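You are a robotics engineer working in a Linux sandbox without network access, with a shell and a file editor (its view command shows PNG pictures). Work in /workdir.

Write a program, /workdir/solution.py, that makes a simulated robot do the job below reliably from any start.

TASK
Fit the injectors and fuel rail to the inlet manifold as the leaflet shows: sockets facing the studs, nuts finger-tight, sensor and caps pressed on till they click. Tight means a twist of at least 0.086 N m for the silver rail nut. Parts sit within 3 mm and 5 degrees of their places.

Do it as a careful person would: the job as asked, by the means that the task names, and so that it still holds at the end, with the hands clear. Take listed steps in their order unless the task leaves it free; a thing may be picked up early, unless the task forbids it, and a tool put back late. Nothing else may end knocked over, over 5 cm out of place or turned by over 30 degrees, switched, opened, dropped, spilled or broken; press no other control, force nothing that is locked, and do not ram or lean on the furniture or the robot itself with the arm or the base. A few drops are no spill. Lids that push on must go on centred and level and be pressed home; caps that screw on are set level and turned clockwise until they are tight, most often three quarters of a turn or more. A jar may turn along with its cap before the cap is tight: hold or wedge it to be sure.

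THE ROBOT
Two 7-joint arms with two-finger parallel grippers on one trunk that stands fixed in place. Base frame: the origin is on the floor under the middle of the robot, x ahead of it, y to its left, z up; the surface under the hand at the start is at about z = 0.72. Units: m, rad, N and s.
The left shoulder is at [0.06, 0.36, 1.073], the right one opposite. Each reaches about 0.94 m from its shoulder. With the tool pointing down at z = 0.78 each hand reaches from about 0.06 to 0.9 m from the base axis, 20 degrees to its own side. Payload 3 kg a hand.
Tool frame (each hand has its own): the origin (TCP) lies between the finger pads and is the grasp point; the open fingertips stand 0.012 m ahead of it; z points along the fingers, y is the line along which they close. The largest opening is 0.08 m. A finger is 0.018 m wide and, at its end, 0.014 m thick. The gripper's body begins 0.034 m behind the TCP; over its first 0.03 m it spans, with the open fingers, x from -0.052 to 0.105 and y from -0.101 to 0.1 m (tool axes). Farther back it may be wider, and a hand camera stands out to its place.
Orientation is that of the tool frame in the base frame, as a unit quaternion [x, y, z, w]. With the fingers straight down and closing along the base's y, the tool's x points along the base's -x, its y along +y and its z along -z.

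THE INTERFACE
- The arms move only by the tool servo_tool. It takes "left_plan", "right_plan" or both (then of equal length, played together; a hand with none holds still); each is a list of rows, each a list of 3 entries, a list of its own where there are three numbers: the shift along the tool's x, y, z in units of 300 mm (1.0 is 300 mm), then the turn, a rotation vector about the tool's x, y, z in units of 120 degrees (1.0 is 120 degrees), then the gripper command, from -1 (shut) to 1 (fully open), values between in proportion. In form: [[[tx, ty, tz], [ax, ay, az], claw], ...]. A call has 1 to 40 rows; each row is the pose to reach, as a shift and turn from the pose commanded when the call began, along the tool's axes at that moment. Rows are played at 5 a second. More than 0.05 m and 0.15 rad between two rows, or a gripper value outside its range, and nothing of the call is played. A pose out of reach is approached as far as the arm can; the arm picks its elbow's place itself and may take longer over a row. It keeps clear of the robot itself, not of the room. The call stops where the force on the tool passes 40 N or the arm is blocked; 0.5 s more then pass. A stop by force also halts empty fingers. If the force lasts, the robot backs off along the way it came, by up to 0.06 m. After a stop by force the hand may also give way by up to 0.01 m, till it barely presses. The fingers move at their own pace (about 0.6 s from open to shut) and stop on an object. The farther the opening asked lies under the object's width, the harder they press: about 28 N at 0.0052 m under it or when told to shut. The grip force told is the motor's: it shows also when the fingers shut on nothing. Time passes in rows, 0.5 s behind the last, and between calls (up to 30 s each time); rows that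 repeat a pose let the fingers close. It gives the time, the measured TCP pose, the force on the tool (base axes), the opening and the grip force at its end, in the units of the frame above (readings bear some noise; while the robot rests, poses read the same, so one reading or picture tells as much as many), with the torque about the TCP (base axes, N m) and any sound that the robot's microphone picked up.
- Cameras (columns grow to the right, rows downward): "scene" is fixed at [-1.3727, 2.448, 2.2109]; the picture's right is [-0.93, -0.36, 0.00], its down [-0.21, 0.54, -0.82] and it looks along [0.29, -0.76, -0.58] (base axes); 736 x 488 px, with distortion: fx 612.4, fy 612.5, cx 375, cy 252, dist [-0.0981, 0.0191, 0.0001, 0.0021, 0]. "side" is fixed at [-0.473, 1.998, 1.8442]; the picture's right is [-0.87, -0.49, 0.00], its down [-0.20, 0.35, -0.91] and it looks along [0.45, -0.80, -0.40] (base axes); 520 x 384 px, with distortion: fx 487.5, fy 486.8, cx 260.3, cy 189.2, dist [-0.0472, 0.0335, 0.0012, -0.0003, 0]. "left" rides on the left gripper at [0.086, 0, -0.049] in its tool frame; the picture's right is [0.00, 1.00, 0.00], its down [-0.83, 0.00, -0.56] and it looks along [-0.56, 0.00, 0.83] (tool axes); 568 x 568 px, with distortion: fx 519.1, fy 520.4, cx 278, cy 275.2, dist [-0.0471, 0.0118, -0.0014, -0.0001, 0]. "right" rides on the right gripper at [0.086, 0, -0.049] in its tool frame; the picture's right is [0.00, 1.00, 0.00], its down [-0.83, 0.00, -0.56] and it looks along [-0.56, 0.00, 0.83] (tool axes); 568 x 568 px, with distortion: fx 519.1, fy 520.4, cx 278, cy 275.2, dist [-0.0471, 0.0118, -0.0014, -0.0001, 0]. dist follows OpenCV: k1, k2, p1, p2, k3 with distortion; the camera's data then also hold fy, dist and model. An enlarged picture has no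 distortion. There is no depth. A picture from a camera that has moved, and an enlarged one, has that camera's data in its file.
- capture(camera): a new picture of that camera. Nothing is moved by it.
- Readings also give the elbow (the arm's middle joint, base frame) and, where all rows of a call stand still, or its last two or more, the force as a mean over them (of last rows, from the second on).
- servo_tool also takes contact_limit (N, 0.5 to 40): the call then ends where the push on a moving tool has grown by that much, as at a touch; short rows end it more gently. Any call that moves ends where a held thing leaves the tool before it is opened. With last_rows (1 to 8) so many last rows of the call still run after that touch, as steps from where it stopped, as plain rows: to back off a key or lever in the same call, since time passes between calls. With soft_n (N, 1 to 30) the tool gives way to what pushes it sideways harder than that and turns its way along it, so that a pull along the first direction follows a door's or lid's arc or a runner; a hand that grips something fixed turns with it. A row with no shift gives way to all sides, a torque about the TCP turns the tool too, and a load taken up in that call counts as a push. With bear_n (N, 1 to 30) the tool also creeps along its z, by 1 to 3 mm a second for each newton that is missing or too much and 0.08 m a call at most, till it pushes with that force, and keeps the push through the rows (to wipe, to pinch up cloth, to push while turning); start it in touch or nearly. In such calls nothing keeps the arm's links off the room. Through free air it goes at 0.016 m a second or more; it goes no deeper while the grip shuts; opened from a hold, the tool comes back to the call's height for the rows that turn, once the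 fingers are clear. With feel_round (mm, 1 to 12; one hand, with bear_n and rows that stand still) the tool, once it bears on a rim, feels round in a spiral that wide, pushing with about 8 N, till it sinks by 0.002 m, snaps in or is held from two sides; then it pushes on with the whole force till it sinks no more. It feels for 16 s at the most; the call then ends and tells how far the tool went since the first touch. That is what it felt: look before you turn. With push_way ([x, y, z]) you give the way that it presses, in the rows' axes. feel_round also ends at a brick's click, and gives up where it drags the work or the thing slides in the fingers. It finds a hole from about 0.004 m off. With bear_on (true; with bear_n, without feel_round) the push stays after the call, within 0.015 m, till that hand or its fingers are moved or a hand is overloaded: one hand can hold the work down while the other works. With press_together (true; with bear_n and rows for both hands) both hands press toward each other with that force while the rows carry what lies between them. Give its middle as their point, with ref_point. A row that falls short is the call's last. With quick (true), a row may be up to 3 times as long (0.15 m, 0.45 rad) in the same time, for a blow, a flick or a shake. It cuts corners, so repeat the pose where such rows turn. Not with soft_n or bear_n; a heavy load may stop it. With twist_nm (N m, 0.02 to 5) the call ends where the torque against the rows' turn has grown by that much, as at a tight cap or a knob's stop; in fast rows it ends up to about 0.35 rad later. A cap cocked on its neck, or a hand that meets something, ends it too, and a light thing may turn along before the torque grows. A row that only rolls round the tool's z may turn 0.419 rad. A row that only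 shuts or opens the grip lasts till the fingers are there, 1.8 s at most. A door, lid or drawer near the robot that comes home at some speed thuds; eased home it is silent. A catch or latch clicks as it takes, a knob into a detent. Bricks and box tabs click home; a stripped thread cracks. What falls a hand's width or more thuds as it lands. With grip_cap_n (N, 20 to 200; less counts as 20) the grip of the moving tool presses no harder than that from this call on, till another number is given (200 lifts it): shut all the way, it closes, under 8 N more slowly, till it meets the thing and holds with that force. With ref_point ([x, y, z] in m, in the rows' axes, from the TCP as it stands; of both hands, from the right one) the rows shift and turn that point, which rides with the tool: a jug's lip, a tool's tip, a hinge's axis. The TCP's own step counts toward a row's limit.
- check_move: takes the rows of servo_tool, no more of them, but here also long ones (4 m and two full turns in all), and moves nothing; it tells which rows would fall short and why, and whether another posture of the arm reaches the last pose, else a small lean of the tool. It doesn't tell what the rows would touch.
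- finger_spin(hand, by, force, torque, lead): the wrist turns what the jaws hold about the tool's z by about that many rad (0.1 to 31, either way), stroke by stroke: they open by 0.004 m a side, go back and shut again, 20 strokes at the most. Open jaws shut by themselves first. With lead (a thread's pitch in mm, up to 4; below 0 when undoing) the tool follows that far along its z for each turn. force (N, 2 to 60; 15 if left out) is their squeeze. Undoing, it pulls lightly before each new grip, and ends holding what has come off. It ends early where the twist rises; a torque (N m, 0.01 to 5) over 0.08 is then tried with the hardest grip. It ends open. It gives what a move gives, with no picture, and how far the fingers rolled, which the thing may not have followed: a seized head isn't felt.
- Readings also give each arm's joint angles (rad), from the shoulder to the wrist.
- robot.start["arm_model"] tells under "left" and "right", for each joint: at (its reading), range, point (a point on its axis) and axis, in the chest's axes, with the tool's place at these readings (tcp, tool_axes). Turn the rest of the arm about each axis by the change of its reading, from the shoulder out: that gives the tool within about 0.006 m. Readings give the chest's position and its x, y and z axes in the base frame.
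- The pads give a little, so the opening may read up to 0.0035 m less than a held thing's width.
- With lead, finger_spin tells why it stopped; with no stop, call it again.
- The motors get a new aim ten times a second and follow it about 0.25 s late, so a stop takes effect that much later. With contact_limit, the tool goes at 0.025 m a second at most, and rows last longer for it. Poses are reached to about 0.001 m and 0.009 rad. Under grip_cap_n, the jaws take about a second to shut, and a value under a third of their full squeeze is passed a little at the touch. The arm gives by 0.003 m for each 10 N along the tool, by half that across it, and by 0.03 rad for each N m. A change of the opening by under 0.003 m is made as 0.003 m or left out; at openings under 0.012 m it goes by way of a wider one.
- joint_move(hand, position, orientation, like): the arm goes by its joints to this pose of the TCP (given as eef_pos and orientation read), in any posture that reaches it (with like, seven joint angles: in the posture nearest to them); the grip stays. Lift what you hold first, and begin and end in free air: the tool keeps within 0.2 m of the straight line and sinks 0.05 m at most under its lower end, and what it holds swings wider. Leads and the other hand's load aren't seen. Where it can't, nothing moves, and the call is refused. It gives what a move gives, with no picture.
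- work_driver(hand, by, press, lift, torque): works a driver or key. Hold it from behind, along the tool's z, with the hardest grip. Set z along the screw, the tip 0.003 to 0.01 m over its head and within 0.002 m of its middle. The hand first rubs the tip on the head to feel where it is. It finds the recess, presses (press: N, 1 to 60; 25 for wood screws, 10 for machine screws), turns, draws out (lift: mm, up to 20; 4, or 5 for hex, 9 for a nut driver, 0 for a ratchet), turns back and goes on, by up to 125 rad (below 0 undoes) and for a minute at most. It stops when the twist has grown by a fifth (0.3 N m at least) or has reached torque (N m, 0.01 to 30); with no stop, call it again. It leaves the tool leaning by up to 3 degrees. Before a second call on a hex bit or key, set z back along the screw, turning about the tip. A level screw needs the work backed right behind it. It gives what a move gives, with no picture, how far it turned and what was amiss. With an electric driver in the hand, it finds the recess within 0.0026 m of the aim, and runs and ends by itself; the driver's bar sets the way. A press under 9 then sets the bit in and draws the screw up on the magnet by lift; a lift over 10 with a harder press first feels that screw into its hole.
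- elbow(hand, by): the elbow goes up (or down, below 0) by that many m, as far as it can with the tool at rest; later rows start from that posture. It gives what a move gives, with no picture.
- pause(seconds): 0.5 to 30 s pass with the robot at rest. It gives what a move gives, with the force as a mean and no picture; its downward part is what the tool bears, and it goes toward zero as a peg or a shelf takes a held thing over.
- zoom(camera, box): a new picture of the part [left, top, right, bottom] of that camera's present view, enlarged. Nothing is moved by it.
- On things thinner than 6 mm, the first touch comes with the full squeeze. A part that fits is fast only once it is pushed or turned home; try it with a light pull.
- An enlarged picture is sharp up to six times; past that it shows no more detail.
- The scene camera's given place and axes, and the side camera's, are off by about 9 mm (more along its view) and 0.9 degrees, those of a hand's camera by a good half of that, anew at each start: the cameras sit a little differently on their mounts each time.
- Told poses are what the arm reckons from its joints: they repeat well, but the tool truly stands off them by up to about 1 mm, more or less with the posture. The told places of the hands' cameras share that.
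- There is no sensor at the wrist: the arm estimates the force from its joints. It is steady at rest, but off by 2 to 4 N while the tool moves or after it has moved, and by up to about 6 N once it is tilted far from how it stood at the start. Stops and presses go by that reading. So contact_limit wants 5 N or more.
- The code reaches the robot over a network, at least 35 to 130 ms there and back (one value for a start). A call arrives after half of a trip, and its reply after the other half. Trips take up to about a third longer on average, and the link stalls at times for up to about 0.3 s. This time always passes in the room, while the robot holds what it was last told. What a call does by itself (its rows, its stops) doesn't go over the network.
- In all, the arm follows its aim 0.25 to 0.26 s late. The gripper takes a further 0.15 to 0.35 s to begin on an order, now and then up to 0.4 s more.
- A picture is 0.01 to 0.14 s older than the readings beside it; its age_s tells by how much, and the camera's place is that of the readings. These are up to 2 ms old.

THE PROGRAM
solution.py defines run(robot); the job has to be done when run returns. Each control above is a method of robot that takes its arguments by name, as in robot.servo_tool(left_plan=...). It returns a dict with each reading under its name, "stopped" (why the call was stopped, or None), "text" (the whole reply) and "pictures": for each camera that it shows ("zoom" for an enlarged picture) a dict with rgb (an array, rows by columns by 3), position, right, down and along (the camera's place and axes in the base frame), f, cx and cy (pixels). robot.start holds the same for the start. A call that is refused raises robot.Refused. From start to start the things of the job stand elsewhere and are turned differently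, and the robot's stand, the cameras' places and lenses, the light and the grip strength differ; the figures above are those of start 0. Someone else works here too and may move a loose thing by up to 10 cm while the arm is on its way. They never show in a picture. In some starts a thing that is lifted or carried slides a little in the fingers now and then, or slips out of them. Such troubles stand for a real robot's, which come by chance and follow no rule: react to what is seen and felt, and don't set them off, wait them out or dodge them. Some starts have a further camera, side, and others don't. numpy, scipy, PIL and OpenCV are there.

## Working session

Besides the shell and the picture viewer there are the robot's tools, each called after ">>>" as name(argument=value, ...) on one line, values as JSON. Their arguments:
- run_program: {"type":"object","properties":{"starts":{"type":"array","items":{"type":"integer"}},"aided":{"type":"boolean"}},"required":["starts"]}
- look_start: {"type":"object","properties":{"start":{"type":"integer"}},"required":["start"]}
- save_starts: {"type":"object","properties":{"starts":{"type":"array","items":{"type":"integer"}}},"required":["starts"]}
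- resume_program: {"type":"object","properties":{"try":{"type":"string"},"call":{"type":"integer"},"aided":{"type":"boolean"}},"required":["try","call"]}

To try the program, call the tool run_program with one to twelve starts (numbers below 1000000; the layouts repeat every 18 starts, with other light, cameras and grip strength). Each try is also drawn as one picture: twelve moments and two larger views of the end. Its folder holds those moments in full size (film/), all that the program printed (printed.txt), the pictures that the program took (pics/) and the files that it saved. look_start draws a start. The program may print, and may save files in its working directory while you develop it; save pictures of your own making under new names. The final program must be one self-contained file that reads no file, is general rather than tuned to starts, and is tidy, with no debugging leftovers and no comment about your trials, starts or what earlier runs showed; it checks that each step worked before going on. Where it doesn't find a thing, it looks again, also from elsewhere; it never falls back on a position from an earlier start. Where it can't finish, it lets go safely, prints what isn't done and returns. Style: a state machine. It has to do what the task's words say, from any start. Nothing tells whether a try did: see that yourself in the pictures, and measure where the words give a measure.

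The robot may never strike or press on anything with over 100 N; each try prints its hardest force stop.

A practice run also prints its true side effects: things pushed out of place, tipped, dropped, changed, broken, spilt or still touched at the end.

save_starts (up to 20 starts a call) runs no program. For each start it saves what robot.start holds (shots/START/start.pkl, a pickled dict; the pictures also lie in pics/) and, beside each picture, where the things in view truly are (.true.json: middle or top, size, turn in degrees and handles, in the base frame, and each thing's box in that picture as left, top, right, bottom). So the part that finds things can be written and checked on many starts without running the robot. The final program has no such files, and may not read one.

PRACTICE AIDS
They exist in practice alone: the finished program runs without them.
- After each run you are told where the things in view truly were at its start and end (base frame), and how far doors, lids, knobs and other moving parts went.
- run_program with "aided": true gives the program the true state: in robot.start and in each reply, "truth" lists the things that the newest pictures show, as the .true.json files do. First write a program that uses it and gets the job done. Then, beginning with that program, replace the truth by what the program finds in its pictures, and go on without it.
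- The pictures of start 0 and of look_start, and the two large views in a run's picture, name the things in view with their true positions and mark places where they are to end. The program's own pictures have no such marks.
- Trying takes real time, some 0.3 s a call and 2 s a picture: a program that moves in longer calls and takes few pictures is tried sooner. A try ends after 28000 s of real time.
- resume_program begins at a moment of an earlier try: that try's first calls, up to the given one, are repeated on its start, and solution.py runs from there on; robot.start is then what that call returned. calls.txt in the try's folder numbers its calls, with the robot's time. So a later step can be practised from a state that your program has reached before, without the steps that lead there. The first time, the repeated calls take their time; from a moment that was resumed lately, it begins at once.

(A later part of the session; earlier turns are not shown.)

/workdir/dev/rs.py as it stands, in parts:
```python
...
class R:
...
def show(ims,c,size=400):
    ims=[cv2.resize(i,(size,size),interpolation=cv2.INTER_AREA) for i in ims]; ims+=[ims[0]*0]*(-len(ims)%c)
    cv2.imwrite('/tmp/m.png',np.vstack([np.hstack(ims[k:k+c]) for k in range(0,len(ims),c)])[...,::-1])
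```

```bash
cd /workdir; cat src/g_job.py
```

```text
# ---------------------------------------------------------------------------------------------
# The job
# ---------------------------------------------------------------------------------------------

SWEEP = [(0.46, 0.14, 0.42), (0.67, 0.14, 0.3), (0.67, 0.47, 0.3), (0.46, 0.47, 0.42)]     # x, y and pitch
SECOND_SWEEP = [(0.36, 0.30, 0.3), (0.56, 0.0, 0.1), (0.74, 0.25, 0.45), (0.70, 0.60, 0.45), (0.42, 0.62, 0.2)]
SNAPPING = (RED_CAP, YELLOW_CAP, SENSOR)
PITCH, THREAD = 1.25 * MM, 7.5 * MM         # a nut slides on till it is so far above its seat
TWIST = 0.13                                # N m, half as much again as is asked
HOVER = 15 * MM
GENTLE = 3 * MM                             # a row's length where a part comes down
PATIENCE = 120                              # states for one seat


class Job:
    """The state machine. Each state is a method that gives the next one, or raises Trouble."""

    def __init__(self, robot):
        self.link = Link(robot)
        self.arms = [Arm(self.link, name) for name in ('left', 'right')]
        self.bench = Bench()
        self.seats = leaflet_seats()
        self.arm = self.arms[0]         # the one at work
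        self.views = []
        self.seat = self.hop = None
        self.hemmed = None              # a part that no neat grip takes to its seat
        self.held = None                # the part in the hand
        self.home = None                # the tool's pose with that part in its place
        self.sought = None              # where a lost part was last
        self.clues = []                 # the views in which it was missed
        self.shunned = []               # tool poses that have failed
        self.misses = 0                 # how often the held part has not got to its place
        self.review_due = False

    def run(self):
        state = self.survey
        while state is not None:
            seat = self.seat or self.seats[-1]
            seat.effort += 1
            try:
                state = state() if seat.effort < PATIENCE else self.give_up()
            except Trouble as trouble:
                print(f'Trouble in {state.__name__}: {trouble}')
                seat.effort += 3
                state = self.recover

    # ----- helpers -----

    def use(self, arm):
        if arm is not self.arm:
            self.park()
            self.arm = arm
        return arm

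    def park(self):
        self.arm.travel(pose(DOWN, (0.42, 0.5 * self.arm.side, 1.1)), self.bench)

    def sweep(self, stations):
        """Wide views from above the bench."""
        for arm in self.arms:
            for x, y, pitch in stations:
                tool = pose(DOWN @ turn(pitch * EY), (x, y * arm.side, 1.12))
                if np.isfinite(arm.chain.solve(tool[None])[1][0]):
                    self.use(arm).travel(tool, self.bench, opening=WIDE)
                    yield arm.look()

    def views_of(self, point, arms, directions, distances=(0.3, 0.38, 0.46), radius=None):
        """Views of a point from some slants and headings, each by the first arm that can take it."""
        for slant, heading in directions:
            for arm in arms:
                if (tool := arm.viewpoint(point, distances, slant * DEG, heading * DEG, self.bench)) is not None:
                    self.use(arm).travel(tool, self.bench, opening=WIDE)
                    yield arm.look(point if radius else None, radius)
                    break

    def nearest_arms(self, point):
        return sorted(self.arms, key=lambda arm: -arm.side * point[1] - 0.1 * (arm is self.arm))

    def planner(self, part, arms=None):
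        return Planner(self.bench, arms or self.arms, part, self.shunned)

    def follow_hand(self):
        self.held.pose = self.arm.tool @ inverse(self.hop.grip)

    def is_holding(self):
        return self.arm.opening > max(self.arm.aim + 0.7 * MM, 3.5 * MM)

    def let_go(self):
        arm = self.arm
        if self.held is not None:
            arm.grip(self.hop.width + 7 * MM)
        self.held = None
        arm.go(arm.tool @ shift(z=-0.015), step=0.008)
        arm.go(arm.tool @ shift(z=0.015 - BACK_OFF), step=0.025, rest=1)

    def lose(self, part, views=()):
        self.bench.forget(part)
        self.sought, self.clues, self.held = part.point, list(views), None

    def height_left(self):
        return self.arm.tool[2, 3] - self.home[2, 3]

    # ----- finding things -----

    def survey(self):
        """Find the bench top, the manifold and the leaflet."""
        bench = self.bench
        for stations in (SWEEP, SECOND_SWEEP):
            self.views += self.sweep(stations)
            bench.find_outline(self.views)
            bench.manifold = bench.find_large(MANIFOLD, PLATE, self.views, [0.02])
            if bench.manifold is not None:
                bench.leaflet = bench.find_large(LEAFLET, PAPER, self.views, [0.05, 0.12, 0.2])
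                return self.calibrate
        return self.give_up

    def calibrate(self):
        """Measure the manifold's place and the cameras' mounts together, then find the parts."""
        bench, fits = self.bench, []
        for arm in self.arms[::-1]:
            views = list(self.views_of(apply(bench.manifold, (0.01, 0, 0.06)), [arm], ((35, -65), (5, -10), (45, 0), (35, 65))))
            self.views += views
            if views:
                fits.append((*fit_edges(MANIFOLD, bench.manifold, views, (10, 10, 3, 0, 0, 3), 8 * MM, calibrate=True), arm, views))
        if not fits:
            return self.give_up
        best = max(fits, key=lambda fit: fit[1])[0]
        agreeing = [T for T, *_ in fits if gap(T, best)[0] < 2.5 * MM]
        for T, _, arm, views in fits:
            if gap(T, best)[0] >= 2.5 * MM:
                arm.camera.mount = arm.told_mount
                fit_edges(MANIFOLD, best, views, (1, 1, 1, 0, 0, 0.2), 10 * MM, calibrate=True)
        bench.manifold = between(agreeing[0], agreeing[-1], 0.5)
        bench.height = bench.manifold[2, 3] + 0.5 * MM
        bench.scan(self.views)
        self.views = None
        return self.choose

    def search(self):
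        """Look round, first where a lost part was last, till all parts of the next seat's kind are found."""
        def around(point, directions):
            return self.views_of(point, self.nearest_arms(point), directions) if point is not None else ()
        middle = apply(self.bench.manifold, (0.01, 0, 0.03))
        looks = itertools.chain(around(self.sought, ((10, 0), (30, 70), (30, -70))), self.sweep(SWEEP),
                                around(middle, ((0, 0), (25, 100), (25, -100), (15, 180))), self.sweep(SECOND_SWEEP))
        views, self.sought, self.clues = self.clues, None, []
        self.bench.scan(views)
        while self.bench.missing(self.seat.kind) and (view := next(looks, None)):
            views = views[-2:] + [view]
            self.bench.scan(views, [view])
        if not self.bench.loose(self.seat.kind):
            self.seat.effort += PATIENCE // 4
            print(f'No {self.seat.kind.name} is to be seen')
        return self.choose

    # ----- moving a part -----

    def choose(self):
        """Take the leaflet's next seat, and plan a hop for one of the parts that fit it."""
        seat = next((seat for seat in self.seats if seat.part is None), None)
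        if seat is not self.seat:
            self.seat, self.shunned, self.review_due = seat, [], seat is None or seat.kind is RAIL
        if self.review_due:
            return self.review
        if seat is None:
            return self.finish
        parts = self.bench.loose(seat.kind)
        if not parts:
            return self.search
        if self.hop is not None and self.hop.part in parts and not self.shunned and not self.hop.part.hopeless:
            parts = [self.hop.part]
        routes = {part: self.planner(part).route(part.pose, seat, part.standing) for part in parts if not part.hopeless}
        self.hemmed = next((part for part, hop in routes.items() if hop is None), None)
        if self.hemmed is not None:
            return self.extract if self.hemmed.inspected else self.inspect
        if not routes:
            return self.give_up
        self.hop = (max if seat.kind is INJECTOR and not self.shunned else min)(routes.values(), key=lambda hop: hop.cost)
        return self.approach

    def close_views(self, part, arms):
        shape = part.kind.shape
        return list(self.views_of(apply(part.pose, shape.middle), arms, ((30, 60), (30, -60)), (0.2, 0.26, 0.32), shape.radius + 0.025))

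    def inspect(self):
        """Look closely at a part for which no grip was found."""
        part = self.hemmed
        views = self.close_views(part, self.nearest_arms(part.point))
        seen = self.bench.refit(part, views)
        if seen is None:
            self.lose(part, views)
            return self.search
        part.pose, part.views, part.inspected = seen.pose, seen.views, True
        return self.choose

    def extract(self):
        """Plan a longer route for that part, or else any pinch that takes it to a free spot."""
        part, planner = self.hemmed, self.planner(self.hemmed)
        hop = planner.route(part.pose, self.seat, part.standing, spots=2) or planner.extraction()
        if hop is None:
            print(f'No grip reaches one {part.kind.name}')
            part.hopeless = True
            return self.choose
        self.hop = hop
        return self.approach

    def approach(self):
        """Bring the open hand before the part, and look whether it lies as thought."""
        hop, bench = self.hop, self.bench
        arm, part, shape = self.use(hop.arm), hop.part, hop.part.kind.shape
        before = hop.pick @ shift(z=-BACK_OFF)
        unsure = not bench.in_sight(part, before @ arm.camera.mount) or (not part.standing and bench.leans(part.kind, part.pose))
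        views = self.close_views(part, [arm]) if unsure and not part.inspected else []
        self.shunned.append(hop.pick)
        arm.travel(before, bench, opening=hop.opening)
        self.shunned.pop()
        views.append(arm.look(apply(part.pose, shape.middle), shape.radius + 0.02))
        seen = bench.refit(part, views)
        if seen is None:
            self.lose(part, views)
            return self.search
        strayed = norm(seen.point - part.point)
        part.pose, part.views, part.inspected = seen.pose, seen.views, True
        planner = self.planner(part, [arm])
        hop = (planner.extraction(part.pose @ hop.grip) if hop.rough
               else next(iter(planner.hops(part.pose, part.standing, hop.target[None], hop.seat, 40)), None))
        if hop is None:
            return self.choose
        self.hop = hop
        length, swept = gap(arm.tool, self.hop.pick @ shift(z=-BACK_OFF))
        return self.pick if length < 0.015 and swept < 0.25 and strayed < 6 * MM else self.approach

    def pick(self):
        hop, arm, part = self.hop, self.arm, self.hop.part
        self.shunned.append(hop.pick)
        part.inspected = False
        arm.go(hop.pick @ shift(z=-0.05), opening=hop.opening)
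        if arm.creep(hop.pick @ shift(z=-0.016), 10) > 4 * MM or arm.creep(hop.pick) > 2.5 * MM:
            raise Trouble('the fingers have met something')
        x, _, z = apply(inverse(hop.pick), arm.tool[:3, 3])
        arm.grip(hop.width - 6 * MM if part.kind is SEAL else 0)
        as_planned = -(6.8 if part.kind is SEAL else 3.5) * MM < arm.opening - hop.width < 2.5 * MM
        if not self.is_holding() or not (as_planned or hop.rough):
            arm.grip(hop.opening)
            raise Trouble(f'the grip on the {part.kind.name} is wrong')
        self.hop, self.held, self.misses = hop._replace(grip=hop.grip @ shift(x, 0, z)), part, 0
        part.standing, part.views = False, []
        if arm.creep(moved(arm.tool, hop.lift), 15) > 8 * MM:
            raise Trouble(f'the {part.kind.name} is caught')
        self.shunned.pop()
        return self.carry

    def carry(self):
        """Hold the part over its target, and see there how both really stand."""
        hop, arm, part, bench = self.hop, self.arm, self.held, self.bench
        self.follow_hand()
        if not self.is_holding():
            raise Trouble(f'the {part.kind.name} has slipped out')
        over = moved(hop.target @ hop.grip, ((hop.seat.way * MM if hop.seat else 0.03 * hop.rough) + HOVER) * EZ)
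        arm.travel(over, bench, part)
        self.follow_hand()
        view = arm.look(apply(part.pose, 0.4 * part.kind.shape.middle), max(0.045, part.kind.shape.radius + 0.01))
        self.hop = hop._replace(grip=inverse(bench.in_hand(part, view, hop.width)) @ view.tool)
        self.follow_hand()
        if not self.is_holding():
            raise Trouble(f'the {part.kind.name} has slipped out')
        drift = bench.drift(view, hop.seat.shape) if hop.seat else np.zeros(3)
        self.home = moved(hop.target @ self.hop.grip, drift)
        length, swept = gap(hop.grip, self.hop.grip)
        if length > 5 * MM or swept > 6 * DEG or (hop.seat and not self.planner(part).fits(arm, self.home, hop.width)):
            self.misses += 0.5
            return self.replan
        return self.insert if hop.seat else self.put_down

    def replan(self):
        """Find where the held part can go with the grip that it has; after two misses, put it down."""
        self.follow_hand()
        self.review_due |= self.misses >= 2
        hop = self.planner(self.held).onward(self.hop, self.seat if self.misses < 2 else None)
        if hop is None or self.misses > 5:
            return self.set_aside
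        self.hop = hop
        return self.carry

    def set_aside(self):
        """Lower the held part onto a free spot as it is, and look for it there."""
        arm, part = self.arm, self.held
        low = apply(part.pose, part.kind.shape.corners)[:, 2].min()
        spot = self.planner(part).free_spots()[0]
        arm.travel(pose(arm.tool, spot + (arm.tool[2, 3] - low + 0.06) * EZ), self.bench, part)
        arm.creep(moved(arm.tool, -0.07 * EZ), 6)
        self.follow_hand()
        self.let_go()
        self.lose(part)
        return self.search

    def put_down(self):
        self.arm.creep(moved(self.home, -2 * MM * EZ), 6, GENTLE)
        return self.release

    def insert(self):
        """Lower the part into its seat, feeling for the hole if it lands on the rim."""
        arm, seat = self.arm, self.hop.seat
        snaps, clicks = seat.final and seat.kind in SNAPPING, self.link.clicks
        end = THREAD if seat.kind is NUT else 0
        lodged = end + (2.2 if seat.kind in (NUT, SEAL) else 4.5) * MM
        arm.creep(moved(self.home, (seat.way + 3) * MM * EZ))
        for limit in (7, 13):
            if self.height_left() > end + 1.5 * MM:
                arm.creep(moved(self.home, -2 * MM * EZ), limit, GENTLE)
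        if self.height_left() > lodged:
            arm.push(10, feel_round=4)
        if self.height_left() > lodged:
            arm.creep(moved(arm.tool, -(self.height_left() + 2 * MM) * EZ), 8)
        if self.height_left() > lodged or not self.is_holding():
            raise Trouble(f'the {seat.kind.name} does not go in')
        for force in (14, 22, 30) if snaps else ():
            if self.link.clicks == clicks:
                arm.push(force)
        self.held.clicked = self.link.clicks > clicks
        if seat.kind is NUT:
            self.held.pose = moved(self.hop.target, THREAD * EZ)
            self.home = moved(self.home, np.clip(self.height_left() - THREAD, -1.5 * MM, 1.5 * MM) * EZ)
            return self.tighten
        return self.release

    def tighten(self):
        """Run the nut down, keeping the fingers level with it, till it has twice withstood the twist."""
        arm, nut = self.arm, self.hop.part
        self.held, above, firm = None, nut.pose[2, 3] - self.hop.target[2, 3], 0
        for stint in range(8):
            if stint or arm.aim > 0:
                level = pose(swing(arm.tool[:3, 2], self.home[:3, 2]) @ arm.tool, self.home[:3, 3] + max(above, 0) * EZ)
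                arm.creep(level)
            reply = self.link.call('finger_spin', hand=arm.name, by=15.5, lead=PITCH / MM, torque=TWIST)
            arm.aim = arm.opening
            above -= float(reply.get('fingers rolled', 0)) / (2 * math.pi) * PITCH
            firm = firm + 1 if any(word in (reply['stopped'] or '') for word in ('twist', 'too hard')) else 0
            if firm == 2 or above < -5 * MM:
                break
        nut.clicked = firm == 2
        return self.release

    def release(self):
        hop = self.hop
        self.let_go()
        hop.part.pose, hop.part.standing = hop.target, hop.seat is not None
        return self.check if hop.seat and hop.seat.final else self.choose

    # ----- checking -----

    def check(self):
        """See that the part sits in its seat."""
        seat, part = self.seat, self.hop.part
        view = self.arm.look(apply(part.pose, part.kind.shape.middle), max(0.04, part.kind.shape.radius + 0.01))
        if self.sits(seat, part, [view]) and (part.clicked or part.kind not in (*SNAPPING, NUT)):
            seat.part, part.fitted = part, True
            return self.choose
        print(f'The {part.kind.name} is not home yet')
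        if part not in self.bench.parts:
            return self.search
        x, y, z = part.pose[:3, 3] - self.hop.target[:3, 3]
        return self.retighten if part.kind is NUT and math.hypot(x, y) < 3 * MM and z < THREAD + 2 * MM else self.choose

    def retighten(self):
        """Come back to a nut that has taken its thread but isn't tight."""
        arm, hop = self.use(self.hop.arm), self.hop
        self.home = hop.target @ hop.grip
        arm.travel(self.home @ shift(z=-BACK_OFF), self.bench, opening=hop.width + 10 * MM)
        return self.tighten

    def sits(self, seat, part, views):
        """Whether a part sits in its seat; in doubt it is looked at closely. If not, what is known of it follows suit."""
        bench = self.bench
        for close, most, steepest in ((False, 1.2 * MM * len(views), 2.5 * DEG), (True, 2.5 * MM, 4 * DEG)):
            views = self.close_views(part, self.nearest_arms(part.point)) + views if close else views
            home = moved(seat.home(bench), bench.drift(views[0], MANIFOLD))
            seen = bench.near_seat(part, home, views)
            if seen is not None:
                swept = gap(seen, home)[1] if part.kind.symmetry == 1 else angle(seen[:3, 2], home[:3, 2]) / 1.5
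                if norm(apply(seen, part.kind.key) - apply(home, part.kind.key)) < most and swept < steepest:
                    return True
        if seen is None:
            self.lose(part, views)
        else:
            part.pose, part.views, part.standing, part.inspected = seen, views, True, True
        return False

    def review(self):
        """Look over the fitted parts that nothing sits on yet, and take back those that aren't in their seats."""
        done = [seat for seat in self.seats if seat.part is not None]
        seats = [seat for seat in done if not seat.redone and not any(later.covers(seat) for later in done)]
        middle, views = apply(self.bench.manifold, (0, 0, 0.1)), {seat: [] for seat in seats}
        for _ in self.views_of(middle, self.nearest_arms(middle), ((30, 50), (30, -50)) if seats else ()):
            for seat in seats:
                views[seat].append(self.arm.look(seat.part.point, seat.kind.shape.radius + 0.03))
        self.review_due = False
        for seat in seats:
            if not self.sits(seat, seat.part, views[seat]):
                print(f'The {seat.kind.name} has not stayed in its place')
                seat.part.fitted, seat.part, seat.redone = False, None, True
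        return self.choose

    # ----- trouble and the end -----

    def recover(self):
        """Get clear, and take up the job again from what the hand still holds."""
        arm, hop, low = self.arm, self.hop, self.arm.tool[2, 3] < self.bench.height + 0.22
        if self.held is not None:
            self.follow_hand()
            if self.is_holding():
                self.misses += 1
                self.shunned.append(hop.target @ hop.grip)
                if not low or arm.creep(moved(arm.tool, 0.04 * EZ), 15) < 0.03:
                    return self.replan
                self.follow_hand()
                seated = gap(self.held.pose, hop.target)[0] < 0.02
                self.hop = hop._replace(target=self.held.pose, seat=hop.seat if seated else None)
                return self.release
            self.lose(self.held)
            self.sought = arm.tool[:3, 3] * (1, 1, 0) + self.bench.height * EZ
        if low:
            arm.creep(arm.tool @ shift(z=-0.05), 15)
        if self.views is not None:
            return self.survey
        self.bench.scan([arm.look()])
        return self.choose if self.sought is None else self.search

    def finish(self):
        self.park()
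        print('The job is done.')

    def give_up(self):
        """Set down what is held, take the hand clear, and say what is left."""
        try:
            if self.held is not None and self.is_holding():
                self.arm.creep(moved(self.arm.tool, -0.3 * EZ), 6)
                self.arm.grip(self.hop.width + 7 * MM)
            self.arm.creep(self.arm.tool @ shift(z=-0.05), 15)
            self.park()
        except Trouble as trouble:
            print(f'The hand could not be parked: {trouble}')
        left = Counter(seat.kind.name for seat in self.seats if seat.part is None)
        print('Not done:', ', '.join(f'{count} x {name}' for name, count in left.items()) or 'the last look')


def run(robot):
    Job(robot).run()
```

```bash
cd /workdir; cat dev/rs.py; cat dev/x_run.py; cat dev/x_drop.py; cat dev/t_lie.py; cat dev/tr.sh dev/cl.sh
```

```text
from pics import *
class R:
    def __init__(s,run):
        s.V=loadrun(run); s.S=pickle.load(open(glob.glob(f'/workdir/runs/{run}*/snap.pkl')[0],'rb')); s.run=run
        s.n=int(glob.glob(f'/workdir/runs/{run}*')[0].split('start')[1])
    def bench(s,k):
        S=s.S[k]; B=Bench(); B.manifold,B.leaflet,B.outline,B.height=S['manifold'],S['leaflet'],S['outline'],S['height']
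        B.parts=[Part(KINDS[p['kind']],p['pose'],[s.V[i] for i in p['views']],p['trust'],0,0,p['fitted'],p['standing'],p['inspected'],p['clicked']) for p in S['parts']]
        for v in s.V:
            c=S['cams'][v.arm=='right']
            if c: v.camera.mount,v.camera.cast=c[0],c[1]
        return B
    def job(s,k):
        S=s.S[k]
        class F:
            class Refused(Exception): pass
            start=pickle.load(open(f'/workdir/shots/{s.n%18}/start.pkl','rb'))
        F.start.update(S['reading'])
        job=Job(F); B=job.bench=s.bench(k)
        for st,i in zip(job.seats,S['seats']): st.part=None if i is None else B.parts[i]
        for a,c in zip(job.arms,S['cams']):
            a.camera=Camera(c[0]); a.camera.cast=c[1]; a.told_mount=c[2]
        job.arm=job.arms[S['arm']=='right']; job.views=None; job.home=S['home']
        job.held=None if S['held'] is None else B.parts[S['held']]
        job.seat=next((x for x in job.seats if x.part is None),None); h=S['hop']
        if h and h['part'] is not None: job.hop=Hop(**dict(h,arm=job.arms[h['arm']=='right'],part=B.parts[h['part']],seat=None if h['seat'] is None else (job.seats+HOLDERS)[h['seat']]))
        return job
def truth_near(v,p):
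    return min(v.truth,key=lambda t:norm(np.array(t['centre'])-p)) if v.truth else None
def show(ims,c,size=400):
    ims=[cv2.resize(i,(size,size),interpolation=cv2.INTER_AREA) for i in ims]; ims+=[ims[0]*0]*(-len(ims)%c)
    cv2.imwrite('/tmp/m.png',np.vstack([np.hstack(ims[k:k+c]) for k in range(0,len(ims),c)])[...,::-1])


import pickle,time,os,traceback
np.set_printoptions(precision=2,suppress=True,linewidth=200)
LOG=[]; SNAP=[]; TXT=open('texts.txt','w'); TR=open('trace.txt','w'); TAG=['']; NCALL=[0]; KEYS=set(); T0=time.time()
def note(*a):
    s=' '.join(str(x) for x in a); TR.write(s+'\n'); TR.flush(); TXT.write('## '+s+'\n')
_call=Link.call
def call(self,control,**a):
    try: r=_call(self,control,**a)
    except Trouble as e: note('   REFUSED',e); raise
    NCALL[0]+=1
    new=set(r)-KEYS
    if new: KEYS.update(new); TXT.write(f'KEYS {sorted(new)}\n')
    arm=a.get('hand') or a.get('camera') or ('left' if 'left_plan' in a else 'right'); other='right_' if arm=='left' else 'left_'
    txt='\n'.join(l for l in r['text'].split('\n') if not l.startswith(('chest','truth',other)) and '_elbow' not in l and 'joints allow' not in l)
    TXT.write(f"--- {NCALL[0]} {TAG[0]} {control} {({k:(len(v) if k.endswith('plan') else v) for k,v in a.items()})}\n{txt[:1500]}\n"); TXT.flush()
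    if r.get('stopped') or 'heard:' in r['text']: note('    ',NCALL[0],control,(r.get('stopped') or '')[:110],[l for l in r['text'].split('\n') if l.startswith('heard')] or '')
    self.last=r
    return r
Link.call=call
_look=Arm.look
def look(self,*a,**k):
    v=_look(self,*a,**k); r=self.link.last
    LOG.append(dict(picture=dict(r['pictures']['zoom']),arm=self.name,tag=TAG[0],tool=v.tool,mount=self.camera.mount,opening=self.opening,truth=r.get('truth'),n=NCALL[0]))
    v.n=len(LOG)-1; v.truth=r.get('truth')
    return v
Arm.look=look
def rel(job,p): return (apply(inverse(job.bench.manifold),p)*1e3).round().astype(int)
def snapshot(job,name):
    B=job.bench; h=job.hop
    SNAP.append(dict(state=name,call=NCALL[0],pics=len(LOG),manifold=B.manifold,leaflet=B.leaflet,outline=B.outline,height=B.height,
        parts=[dict(kind=KINDS.index(p.kind),pose=p.pose,views=[v.n for v in p.views],trust=p.trust,fitted=p.fitted,standing=p.standing,inspected=p.inspected,clicked=p.clicked) for p in B.parts],
        seats=[None if s.part not in B.parts else B.parts.index(s.part) for s in job.seats], arm=job.arm.name,
        cams=[None if a.camera is None else (a.camera.mount,a.camera.cast,a.told_mount) for a in job.arms],
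        reading={k:v for k,v in job.link.reading.items() if k not in ('pictures','text','truth')},
        held=B.parts.index(job.held) if job.held in B.parts else None, home=job.home,
        hop=None if h is None else dict(h._asdict(),arm=h.arm.name,part=B.parts.index(h.part) if h.part in B.parts else None,seat=None if h.seat is None else (job.seats+HOLDERS).index(h.seat))))
def describe(job):
    h=job.hop; G=h.grip
    where='SEAT' if h.seat and h.seat.final else 'holder%s'%(h.seat.spot,) if h.seat else 'spot%s'%(h.target[:2,3].round(2),)
    return f"{h.arm.name[0]} {h.part.kind.name} at {rel(job,h.part.point)} -> {where} c{h.cost:.1f} th{np.degrees(np.arccos(np.clip(-G[2,2],-1,1))):.0f} pick{np.degrees(np.arccos(np.clip(-h.pick[2,2],-1,1))):.0f} tip{apply(G,(0,0,.012))[2]*1e3:.0f} w{h.width*1e3:.0f}+{(h.opening-h.width)*1e3:.0f}"
def traced(name):
    f=getattr(Job,name)
    def g(self):
        TAG[0]=name; snapshot(self,name); t=time.process_time(); n=len(LOG); h=self.hop
        note(f"[{len(SNAP)-1}] t{self.link.reading['t']:.0f} c{NCALL[0]} p{n} {name}")
        try: nxt=f(self)
        except Trouble as e: note('    TROUBLE',e); raise
        if name in ('choose','approach','replan','extract') and self.hop is not h and self.hop is not None: note('    ',describe(self))
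        if name=='carry' and h is not None: d=inverse(h.grip)@self.hop.grip; note('     slide',(d[:3,3]*1e3).round(1),(rotation_vector(d)/DEG).round(1),'drift',((self.home[:3,3]-(self.hop.target@self.hop.grip)[:3,3])*1e3).round(1),'open %.1f'%(self.arm.opening*1e3))
        if name=='insert': note('     left %.1f'%(self.height_left()*1e3))
        if name in('calibrate','search'): note('     missing',{k.name:self.bench.missing(k) for k in KINDS if self.bench.missing(k)})
        if time.process_time()-t>5: note('     cpu %.1f'%(time.process_time()-t))
        return nxt
    g.__name__=name; setattr(Job,name,g)
for _n in [n for n in ('survey calibrate search choose approach pick carry put_down insert tighten release check review recover finish give_up inspect extract shove clear replan set_aside retighten').split() if hasattr(Job,n)]: traced(_n)
_near=Bench.near_seat
def near(self,part,home,views):
    s=_near(self,part,home,views)
    note('     near_seat',len(views),part.kind.name,None if s is None else (((apply(s,part.kind.key)-apply(home,part.kind.key))*1e3).round(1),(rotation_vector(inverse(home)@s)/DEG).round(1)))
    return s
Bench.near_seat=near
_refit=Bench.refit
def refit(self,part,views):
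    s=_refit(self,part,views)
    note('     refit',None if s is None else (((s.point-part.point)*1e3).round(1),'%.0f deg'%(gap(s.pose,part.pose)[1]/DEG),'sharp %.2f'%s.sharp))
    return s
Bench.refit=refit
_inh=Bench.in_hand
def inh(self,part,view,w):
    T=_inh(self,part,view,w)
    if view.truth:
        c=apply(T,part.kind.shape.middle); t=min(view.truth,key=lambda t:norm(c-t['centre'])); R=view.tool[:3,:3]
        note('     in_hand truth-guess',((t['centre']-apply(part.pose,part.kind.shape.middle))*1e3).round(1),'truth-fit',((t['centre']-c)*1e3).round(1),'tilt',t['tilt'],'fit %.0f'%(angle(T[:3,2],EZ)/DEG),'yaw',t['yaw'])
    return T
Bench.in_hand=inh
def restore(job,S):
    B=job.bench; B.manifold,B.leaflet,B.outline,B.height=S['manifold'],S['leaflet'],S['outline'],S['height']
    B.parts=[Part(KINDS[p['kind']],p['pose'],[],p['trust'],0,0,p['fitted'],p['standing'],p['inspected'],p['clicked']) for p in S['parts']]
    for s,k in zip(job.seats,S['seats']): s.part=None if k is None else B.parts[k]
    for a,(m,c,t) in zip(job.arms,S['cams']): a.camera=Camera(m); a.camera.cast=c; a.told_mount=t
    job.arm=job.arms[S['arm']=='right']; job.views=None; job.home=S['home']
    job.held=None if S['held'] is None else B.parts[S['held']]
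    job.seat=next((s for s in job.seats if s.part is None),None)
    h=S['hop']
    if h and h['part'] is not None: job.hop=Hop(**dict(h,arm=job.arms[h['arm']=='right'],part=B.parts[h['part']],seat=None if h['seat'] is None else (job.seats+HOLDERS)[h['seat']]))
RESUME=None     # (run folder, snapshot number)
SETUP=None
def run(robot):
    job=Job(robot)
    try:
        if RESUME:
            S=pickle.load(open(f'/workdir/runs/{RESUME[0]}/snap.pkl','rb'))[RESUME[1]]; restore(job,S)
            if job.held is not None:
                job.arm.aim=job.hop.width-6*MM if job.held.kind is SEAL else 0
            job.survey=getattr(job,S['state'])
        if SETUP: SETUP(job)
        job.run()
    except Exception:
        note(traceback.format_exc()); raise
    finally:
        note('END t',job.link.reading['t'],'real %.0f'%(time.time()-T0)); snapshot(job,'end')
        pickle.dump(SNAP,open('snap.pkl','wb')); pickle.dump(LOG,open('log.pkl','wb'))
import re as _re
def _start_no():
    for p in (os.getcwd(),os.path.realpath('trace.txt')):
        m=_re.search(r'start(\d+)',p)
        if m: return int(m.group(1))
    return -1
MODES={}
def SETUP(job):
    n=_start_no(); mode=MODES.get(n) or MODES.get(tuple((np.array(job.link.reading['left_eef_pos'])*1e3).round().astype(int))); note('MODE',n,mode,os.getcwd())
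    if not mode: return
    rng=np.random.default_rng(int(abs(job.link.reading['left_eef_pos'][1])*1e4)); dropped=Counter(); _play=Arm.play; _carry=Job.carry
    def fall(arm,path):
        aim=arm.aim; _play(arm,path,0.05); _play(arm,[arm.tool]*2,aim); note('     DROP at',rel(job,arm.tool[:3,3]),arm.tool[:3,3].round(2))
    def play(self,path,opening=None,**o):
        part=job.held
        if mode in('natural','any') and TAG[0]=='carry' and part is not None and not o and len(path)>4 and dropped[part.kind]<(2 if part.kind.count>1 else 1) and rng.random()<0.7:
            ks=[k for k in range(1,len(path)-2) if mode=='any' or norm(np.maximum(np.abs(rel(job,path[k][:3,3])[:2]-(20,0))-(90,135),0))>30]
            if ks:
                k=rng.choice(ks); dropped[part.kind]+=1; _play(self,path[:k],opening); fall(self,path[k:k+3]); return 'test: the held thing left the tool'
        return _play(self,path,opening,**o)
    Arm.play=play
    def carry(self):
        part=self.held
        if mode=='tumble' and dropped[part]<1 and dropped[part.kind]<2:
            dropped[part]+=1; dropped[part.kind]+=1; arm=self.arm; TAG[0]='tumble'; self.follow_hand(); spot=self.planner(part).free_spots()[0]
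            for _ in range(30):
                T=pose(arm.tool@turn(EY*rng.choice([-1,1])*rng.uniform(0.6,1.3))@turn(EX*rng.uniform(-.3,.3)),spot+EZ*(0.07+part.kind.shape.radius))
                if T[2,2]<-0.1 and arm.chain.solve(T[None])[1][0]<1.5 and Room(self.bench,part).hand(T[None],0.05)[0]>0.015:
                    arm.travel(T,self.bench,part); fall(arm,[arm.tool]*2); raise Trouble('test: dropped')
        return _carry(self)
    carry.__name__='carry'; Job.carry=carry
from fake import *
from t_plan import desc
link=Link(Fake(1)); arms=[Arm(link,s) for s in ('left','right')]
seats={s.kind:s for s in leaflet_seats()}; rng=np.random.default_rng(0)
for kind in KINDS:
  if len(sys.argv)>1 and kind.name not in sys.argv[1]: continue
  for j,rest in enumerate(kind.rests):
    if j<kind.usual: continue
    for at in ((0.5,0.33),(0.62,-0.3)):
        B=bench(1); B.parts=[]; part=Part(kind,shift(*at,B.height)@turn(EZ*rng.uniform(0,6.3))@rest); B.parts.append(part); out=[]; held=False; t=time.time()
        for i in range(5):
            PL=Planner(B,arms,part); h=PL.route(part.pose,seats[kind],held) or PL.route(part.pose,seats[kind],held,2)
            if h is None: out.append('NONE'); break
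            out.append(desc(h,B).split(' m')[0]); part.pose=h.target; held=bool(h.seat)
            if h.seat and h.seat.final: break
        print(kind.name,np.round(kind.ups[j],2),'%.0fs'%(time.time()-t),' | '.join(out),flush=True)
#!/bin/sh
# compact trace: tr.sh RUN FROM TO
python3 - "$@" <<'PY'
import sys,re,glob
f=glob.glob(f'/workdir/runs/{sys.argv[1]}*/trace.txt')[0]; a=int(sys.argv[2]) if len(sys.argv)>2 else 0; b=int(sys.argv[3]) if len(sys.argv)>3 else 9999
out=[];k=-1
for l in open(f):
    l=l.strip().replace('array','').replace('; the commanded pose is now the measured one','').replace('servo_tool stopped in ','').replace('the force on the tool changed by as much as was asked','touch')
    l=re.sub(r'; the commanded pose now li.*','',l); l=re.sub(r' +',' ',l).replace('[ ','[')
    m=re.match(r'\[(\d+)\] ',l)
    if m: k=int(m.group(1))
    if a<=k<=b:
        if m: out.append(l)
        elif out: out[-1]+=' | '+l
print('\n'.join(o[:330] for o in out))
PY
#!/bin/sh
# compact calls: cl.sh RUN FROM TO
python3 - "$@" <<'PY'
import sys,re,glob
t=open(glob.glob(f'/workdir/runs/{sys.argv[1]}*/texts.txt')[0]).read()
for blk in re.split(r'^--- ',t,flags=re.M)[1:]:
    n=int(blk.split()[0])
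    if int(sys.argv[2])<=n<=int(sys.argv[3]):
        L=[l for l in blk.split('\n') if l and not l.startswith(('##','KEYS')) and not any(k in l for k in ('moment','mean force','gripper_force')+(() if len(sys.argv)>4 else ('joint angles','orientation')))]
        s=' '.join(L); s=re.sub(r'(left|right)_(eef_pos|wrist_force|gripper_width|joint angles|orientation): ','',s); s=re.sub(r"'push_way': \[[^]]*\]",'',s); s=re.sub(r'(\.\d{4})\d+',r'\1',s)
        print(s.replace('servo_tool','').replace('; the commanded pose is now the measured one','')[:420 if len(sys.argv)>4 else 250])
PY
```

```bash
cd /workdir; dev/tr.sh 019_start1 183 200 | cut -c1-220; ls runs/019_start1 | head -20; ls runs/019_start1/pics | sed -n 95,104p
```

```text
[183] t1188 c454 p97 choose | r yellow cap at [31 -411 9] -> SEAT c1.6 th12 pick12 tip8 w15+14
[184] t1188 c454 p97 approach | refit (([0.3, -0.3, -0.1]), '0 deg', 'sharp 0.70') | r yellow cap at [31 -411 9] -> SEAT c1.5 th12 pick12 tip8 w15+14
[185] t1196 c457 p98 pick
[186] t1205 c462 p98 carry | 464 servo_tool ['heard: thud'] | DROP at [33 -412 254] [0.61 -0.43 0.97] | TROUBLE test: the held thing left the tool
[187] t1212 c465 p98 recover
[188] t1212 c466 p99 search | missing {}
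[189] t1212 c466 p99 choose | r yellow cap at [15 -494 9] -> SEAT c1.7 th12 pick12 tip8 w15+14
[190] t1212 c466 p99 approach | refit (([1.1, 0.5, 0.2]), '0 deg', 'sharp 0.45') | r yellow cap at [16 -493 9] -> SEAT c1.7 th12 pick12 tip8 w15+14
[191] t1214 c468 p100 pick
[192] t1223 c473 p100 carry | REFUSED joint_move was refused: it found no way there; nothing moved | in_hand truth-guess [-1.5 0.9 -1.4] truth-fit [-0.9 0.7 -0. ] tilt 180 fit 5 yaw 179.0 | slide [0.7 0. -1.3] [0. -4.6 0
[193] t1237 c480 p101 insert | 482 row 5 (right hand): touch; the commanded pose now l | 483 row 4 (right hand): touch; the commanded pose now l | 485 row 2 (right hand): touch; the commanded pose now l | TROUBLE the yel
[194] t1260 c485 p101 recover
[195] t1262 c486 p101 replan | r yellow cap at [74 -62 132] -> SEAT c1.1 th7 pick12 tip9 w15+14
[196] t1262 c486 p101 carry | in_hand truth-guess [1.3 -0.9 0.4] truth-fit [0.9 -0.6 -0.1] tilt 177 fit 2 yaw -10.0 | slide [-0.2 -0.1 0.4] [0. -1.8 -0.2] drift [-0.4 -0.1 0.2] open 13.3
[197] t1270 c488 p102 insert | 490 row 4 (right hand): touch; the commanded pose now l | 491 row 4 (right hand): touch; the commanded pose now l | 493 row 3 (right hand): touch; the commanded pose now l | TROUBLE the yel
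[198] t1293 c493 p102 recover
[199] t1295 c494 p102 replan | r yellow cap at [75 -58 132] -> spot[0.54 -0.24] c8.5 th6 pick12 tip9 w15+14
[200] t1295 c494 p102 carry | in_hand truth-guess [-0.3 -0.7 -0.5] truth-fit [-0.4 -0.9 -0.4] tilt 176 fit 0 yaw -114.0 | slide [0.2 -0.1 -0. ] [0.1 -0.2 0.1] drift [0. 0. 0.] open 13.3
calls.txt
film
film.png
log.pkl
pics
printed.txt
snap.pkl
solution.py
texts.txt
trace.txt
234_zoom.json
234_zoom.png
237_zoom.json
237_zoom.png
245_zoom.json
245_zoom.png
253_zoom.json
253_zoom.png
261_zoom.json
261_zoom.png
```

```bash
cd /workdir; cat dev/pics.py | head -40; cat > /tmp/a.py <<'E'
from rs import *
r=R('019_start1')
ims=[r.V[k].rgb.astype(np.uint8) for k in (97,99,100)]
r=R('019_start4')
ims+=[r.V[k].rgb.astype(np.uint8) for k in (98,99,100,101,102,103)]
show(ims,3,420)
E
PYTHONPATH=dev python3 /tmp/a.py; dev/tr.sh 019_start4 147 162 | cut -c1-260
```

```text
from lib import *
def loadrun(r):
    L=pickle.load(open(glob.glob(f'/workdir/runs/{r}*/log.pkl')[0],'rb')); cams={}; V=[]
    for P in L:
        c=cams.setdefault(P['arm'],Camera(P['mount'])); c.mount=P['mount']
        v=View(P['picture'],c,P['tool'],P['opening']); v.truth=P['truth']; v.tag=P['tag']; v.arm=P['arm']; v.n=P['n']; v.opening=P['opening']; V.append(v)
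    return V
if __name__=='__main__':
    V=loadrun(sys.argv[1]); idx=eval(sys.argv[2]); size=int(sys.argv[4]); ims=[]
    for i in idx:
        im=cv2.resize(V[i].rgb.astype(np.uint8),(size,size),interpolation=cv2.INTER_AREA); cv2.putText(im,f'{i} {V[i].tag}'[:28],(3,14),0,0.45,(255,255,0),1); ims.append(im)
    c=int(sys.argv[3]); ims+=[ims[0]*0]*(-len(ims)%c)
    cv2.imwrite('/tmp/m.png',np.vstack([np.hstack(ims[k:k+c]) for k in range(0,len(ims),c)])[...,::-1])
[147] t785 c404 p98 pick | DROP at [-38 -241 80] [0.54 -0.06 0.8 ]
[148] t804 c414 p98 recover
[149] t807 c416 p99 search | missing {}
[150] t807 c416 p99 choose
[151] t807 c416 p99 inspect | refit None
[152] t820 c422 p101 search | missing {}
[153] t835 c430 p105 choose
[154] t835 c430 p105 inspect | refit None
[155] t846 c435 p107 search | missing {} | cpu 8.7
[156] t878 c446 p111 choose
[157] t878 c446 p111 inspect | refit None
[158] t887 c450 p113 search | missing {}
[159] t902 c458 p117 choose
[160] t902 c458 p117 inspect | refit None
[161] t914 c463 p119 search | missing {} | cpu 12.7
[162] t953 c475 p123 chooseTraceback (most recent call last):
  File "/tmp/a.py", line 1, in <module>
    from rs import *
  File "/workdir/dev/rs.py", line 1, in <module>
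    from pics import *
  File "/workdir/dev/pics.py", line 1, in <module>
    from lib import *
  File "/workdir/dev/lib.py", line 2, in <module>
    from sh import load,grid
  File "/workdir/dev/sh.py", line 1, in <module>
    import pickle,sys,numpy as np,cv2
ModuleNotFoundError: No module named 'cv2'
```

View /tmp/m.png

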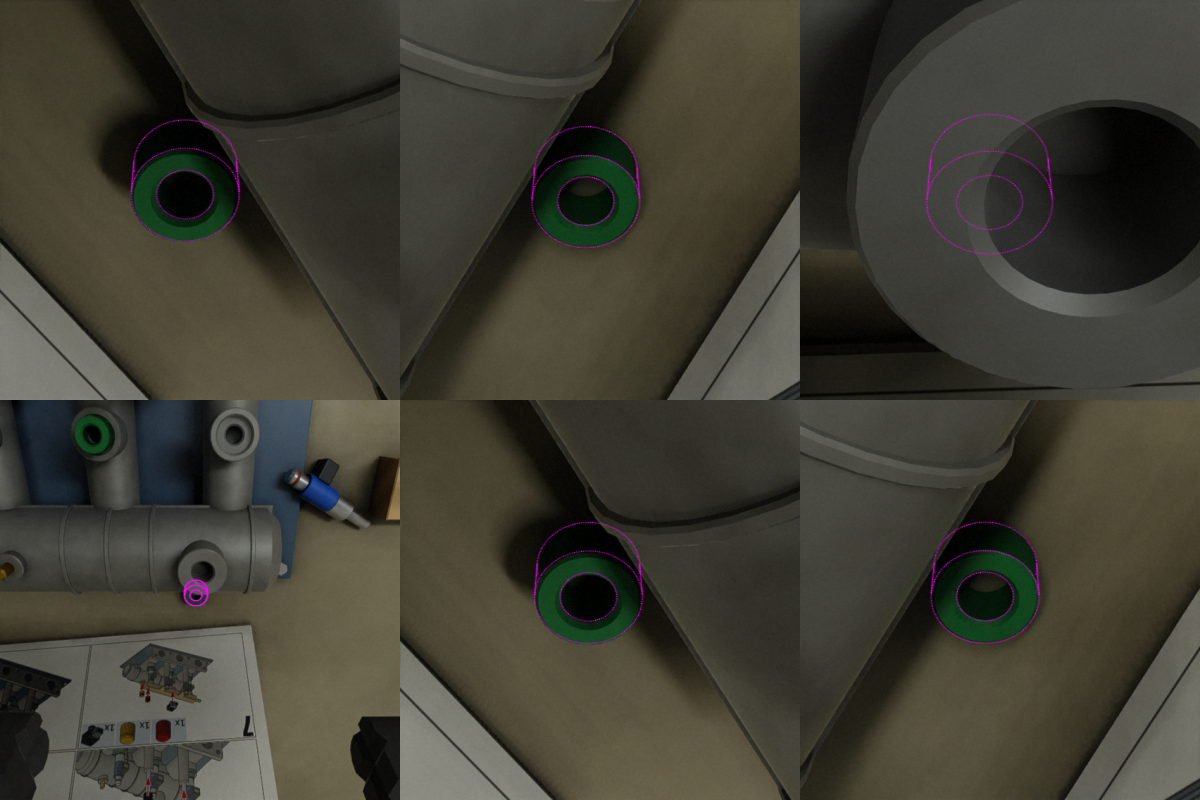

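```bash
cd /workdir; echo $PYTHONPATH; cat > /workdir/py <<'E'
#!/bin/sh
PYTHONPATH=/workdir/dev:$PYTHONPATH exec python3 "$@"
E
chmod +x py; ./py /tmp/a.py
```

```text
(no output)
```

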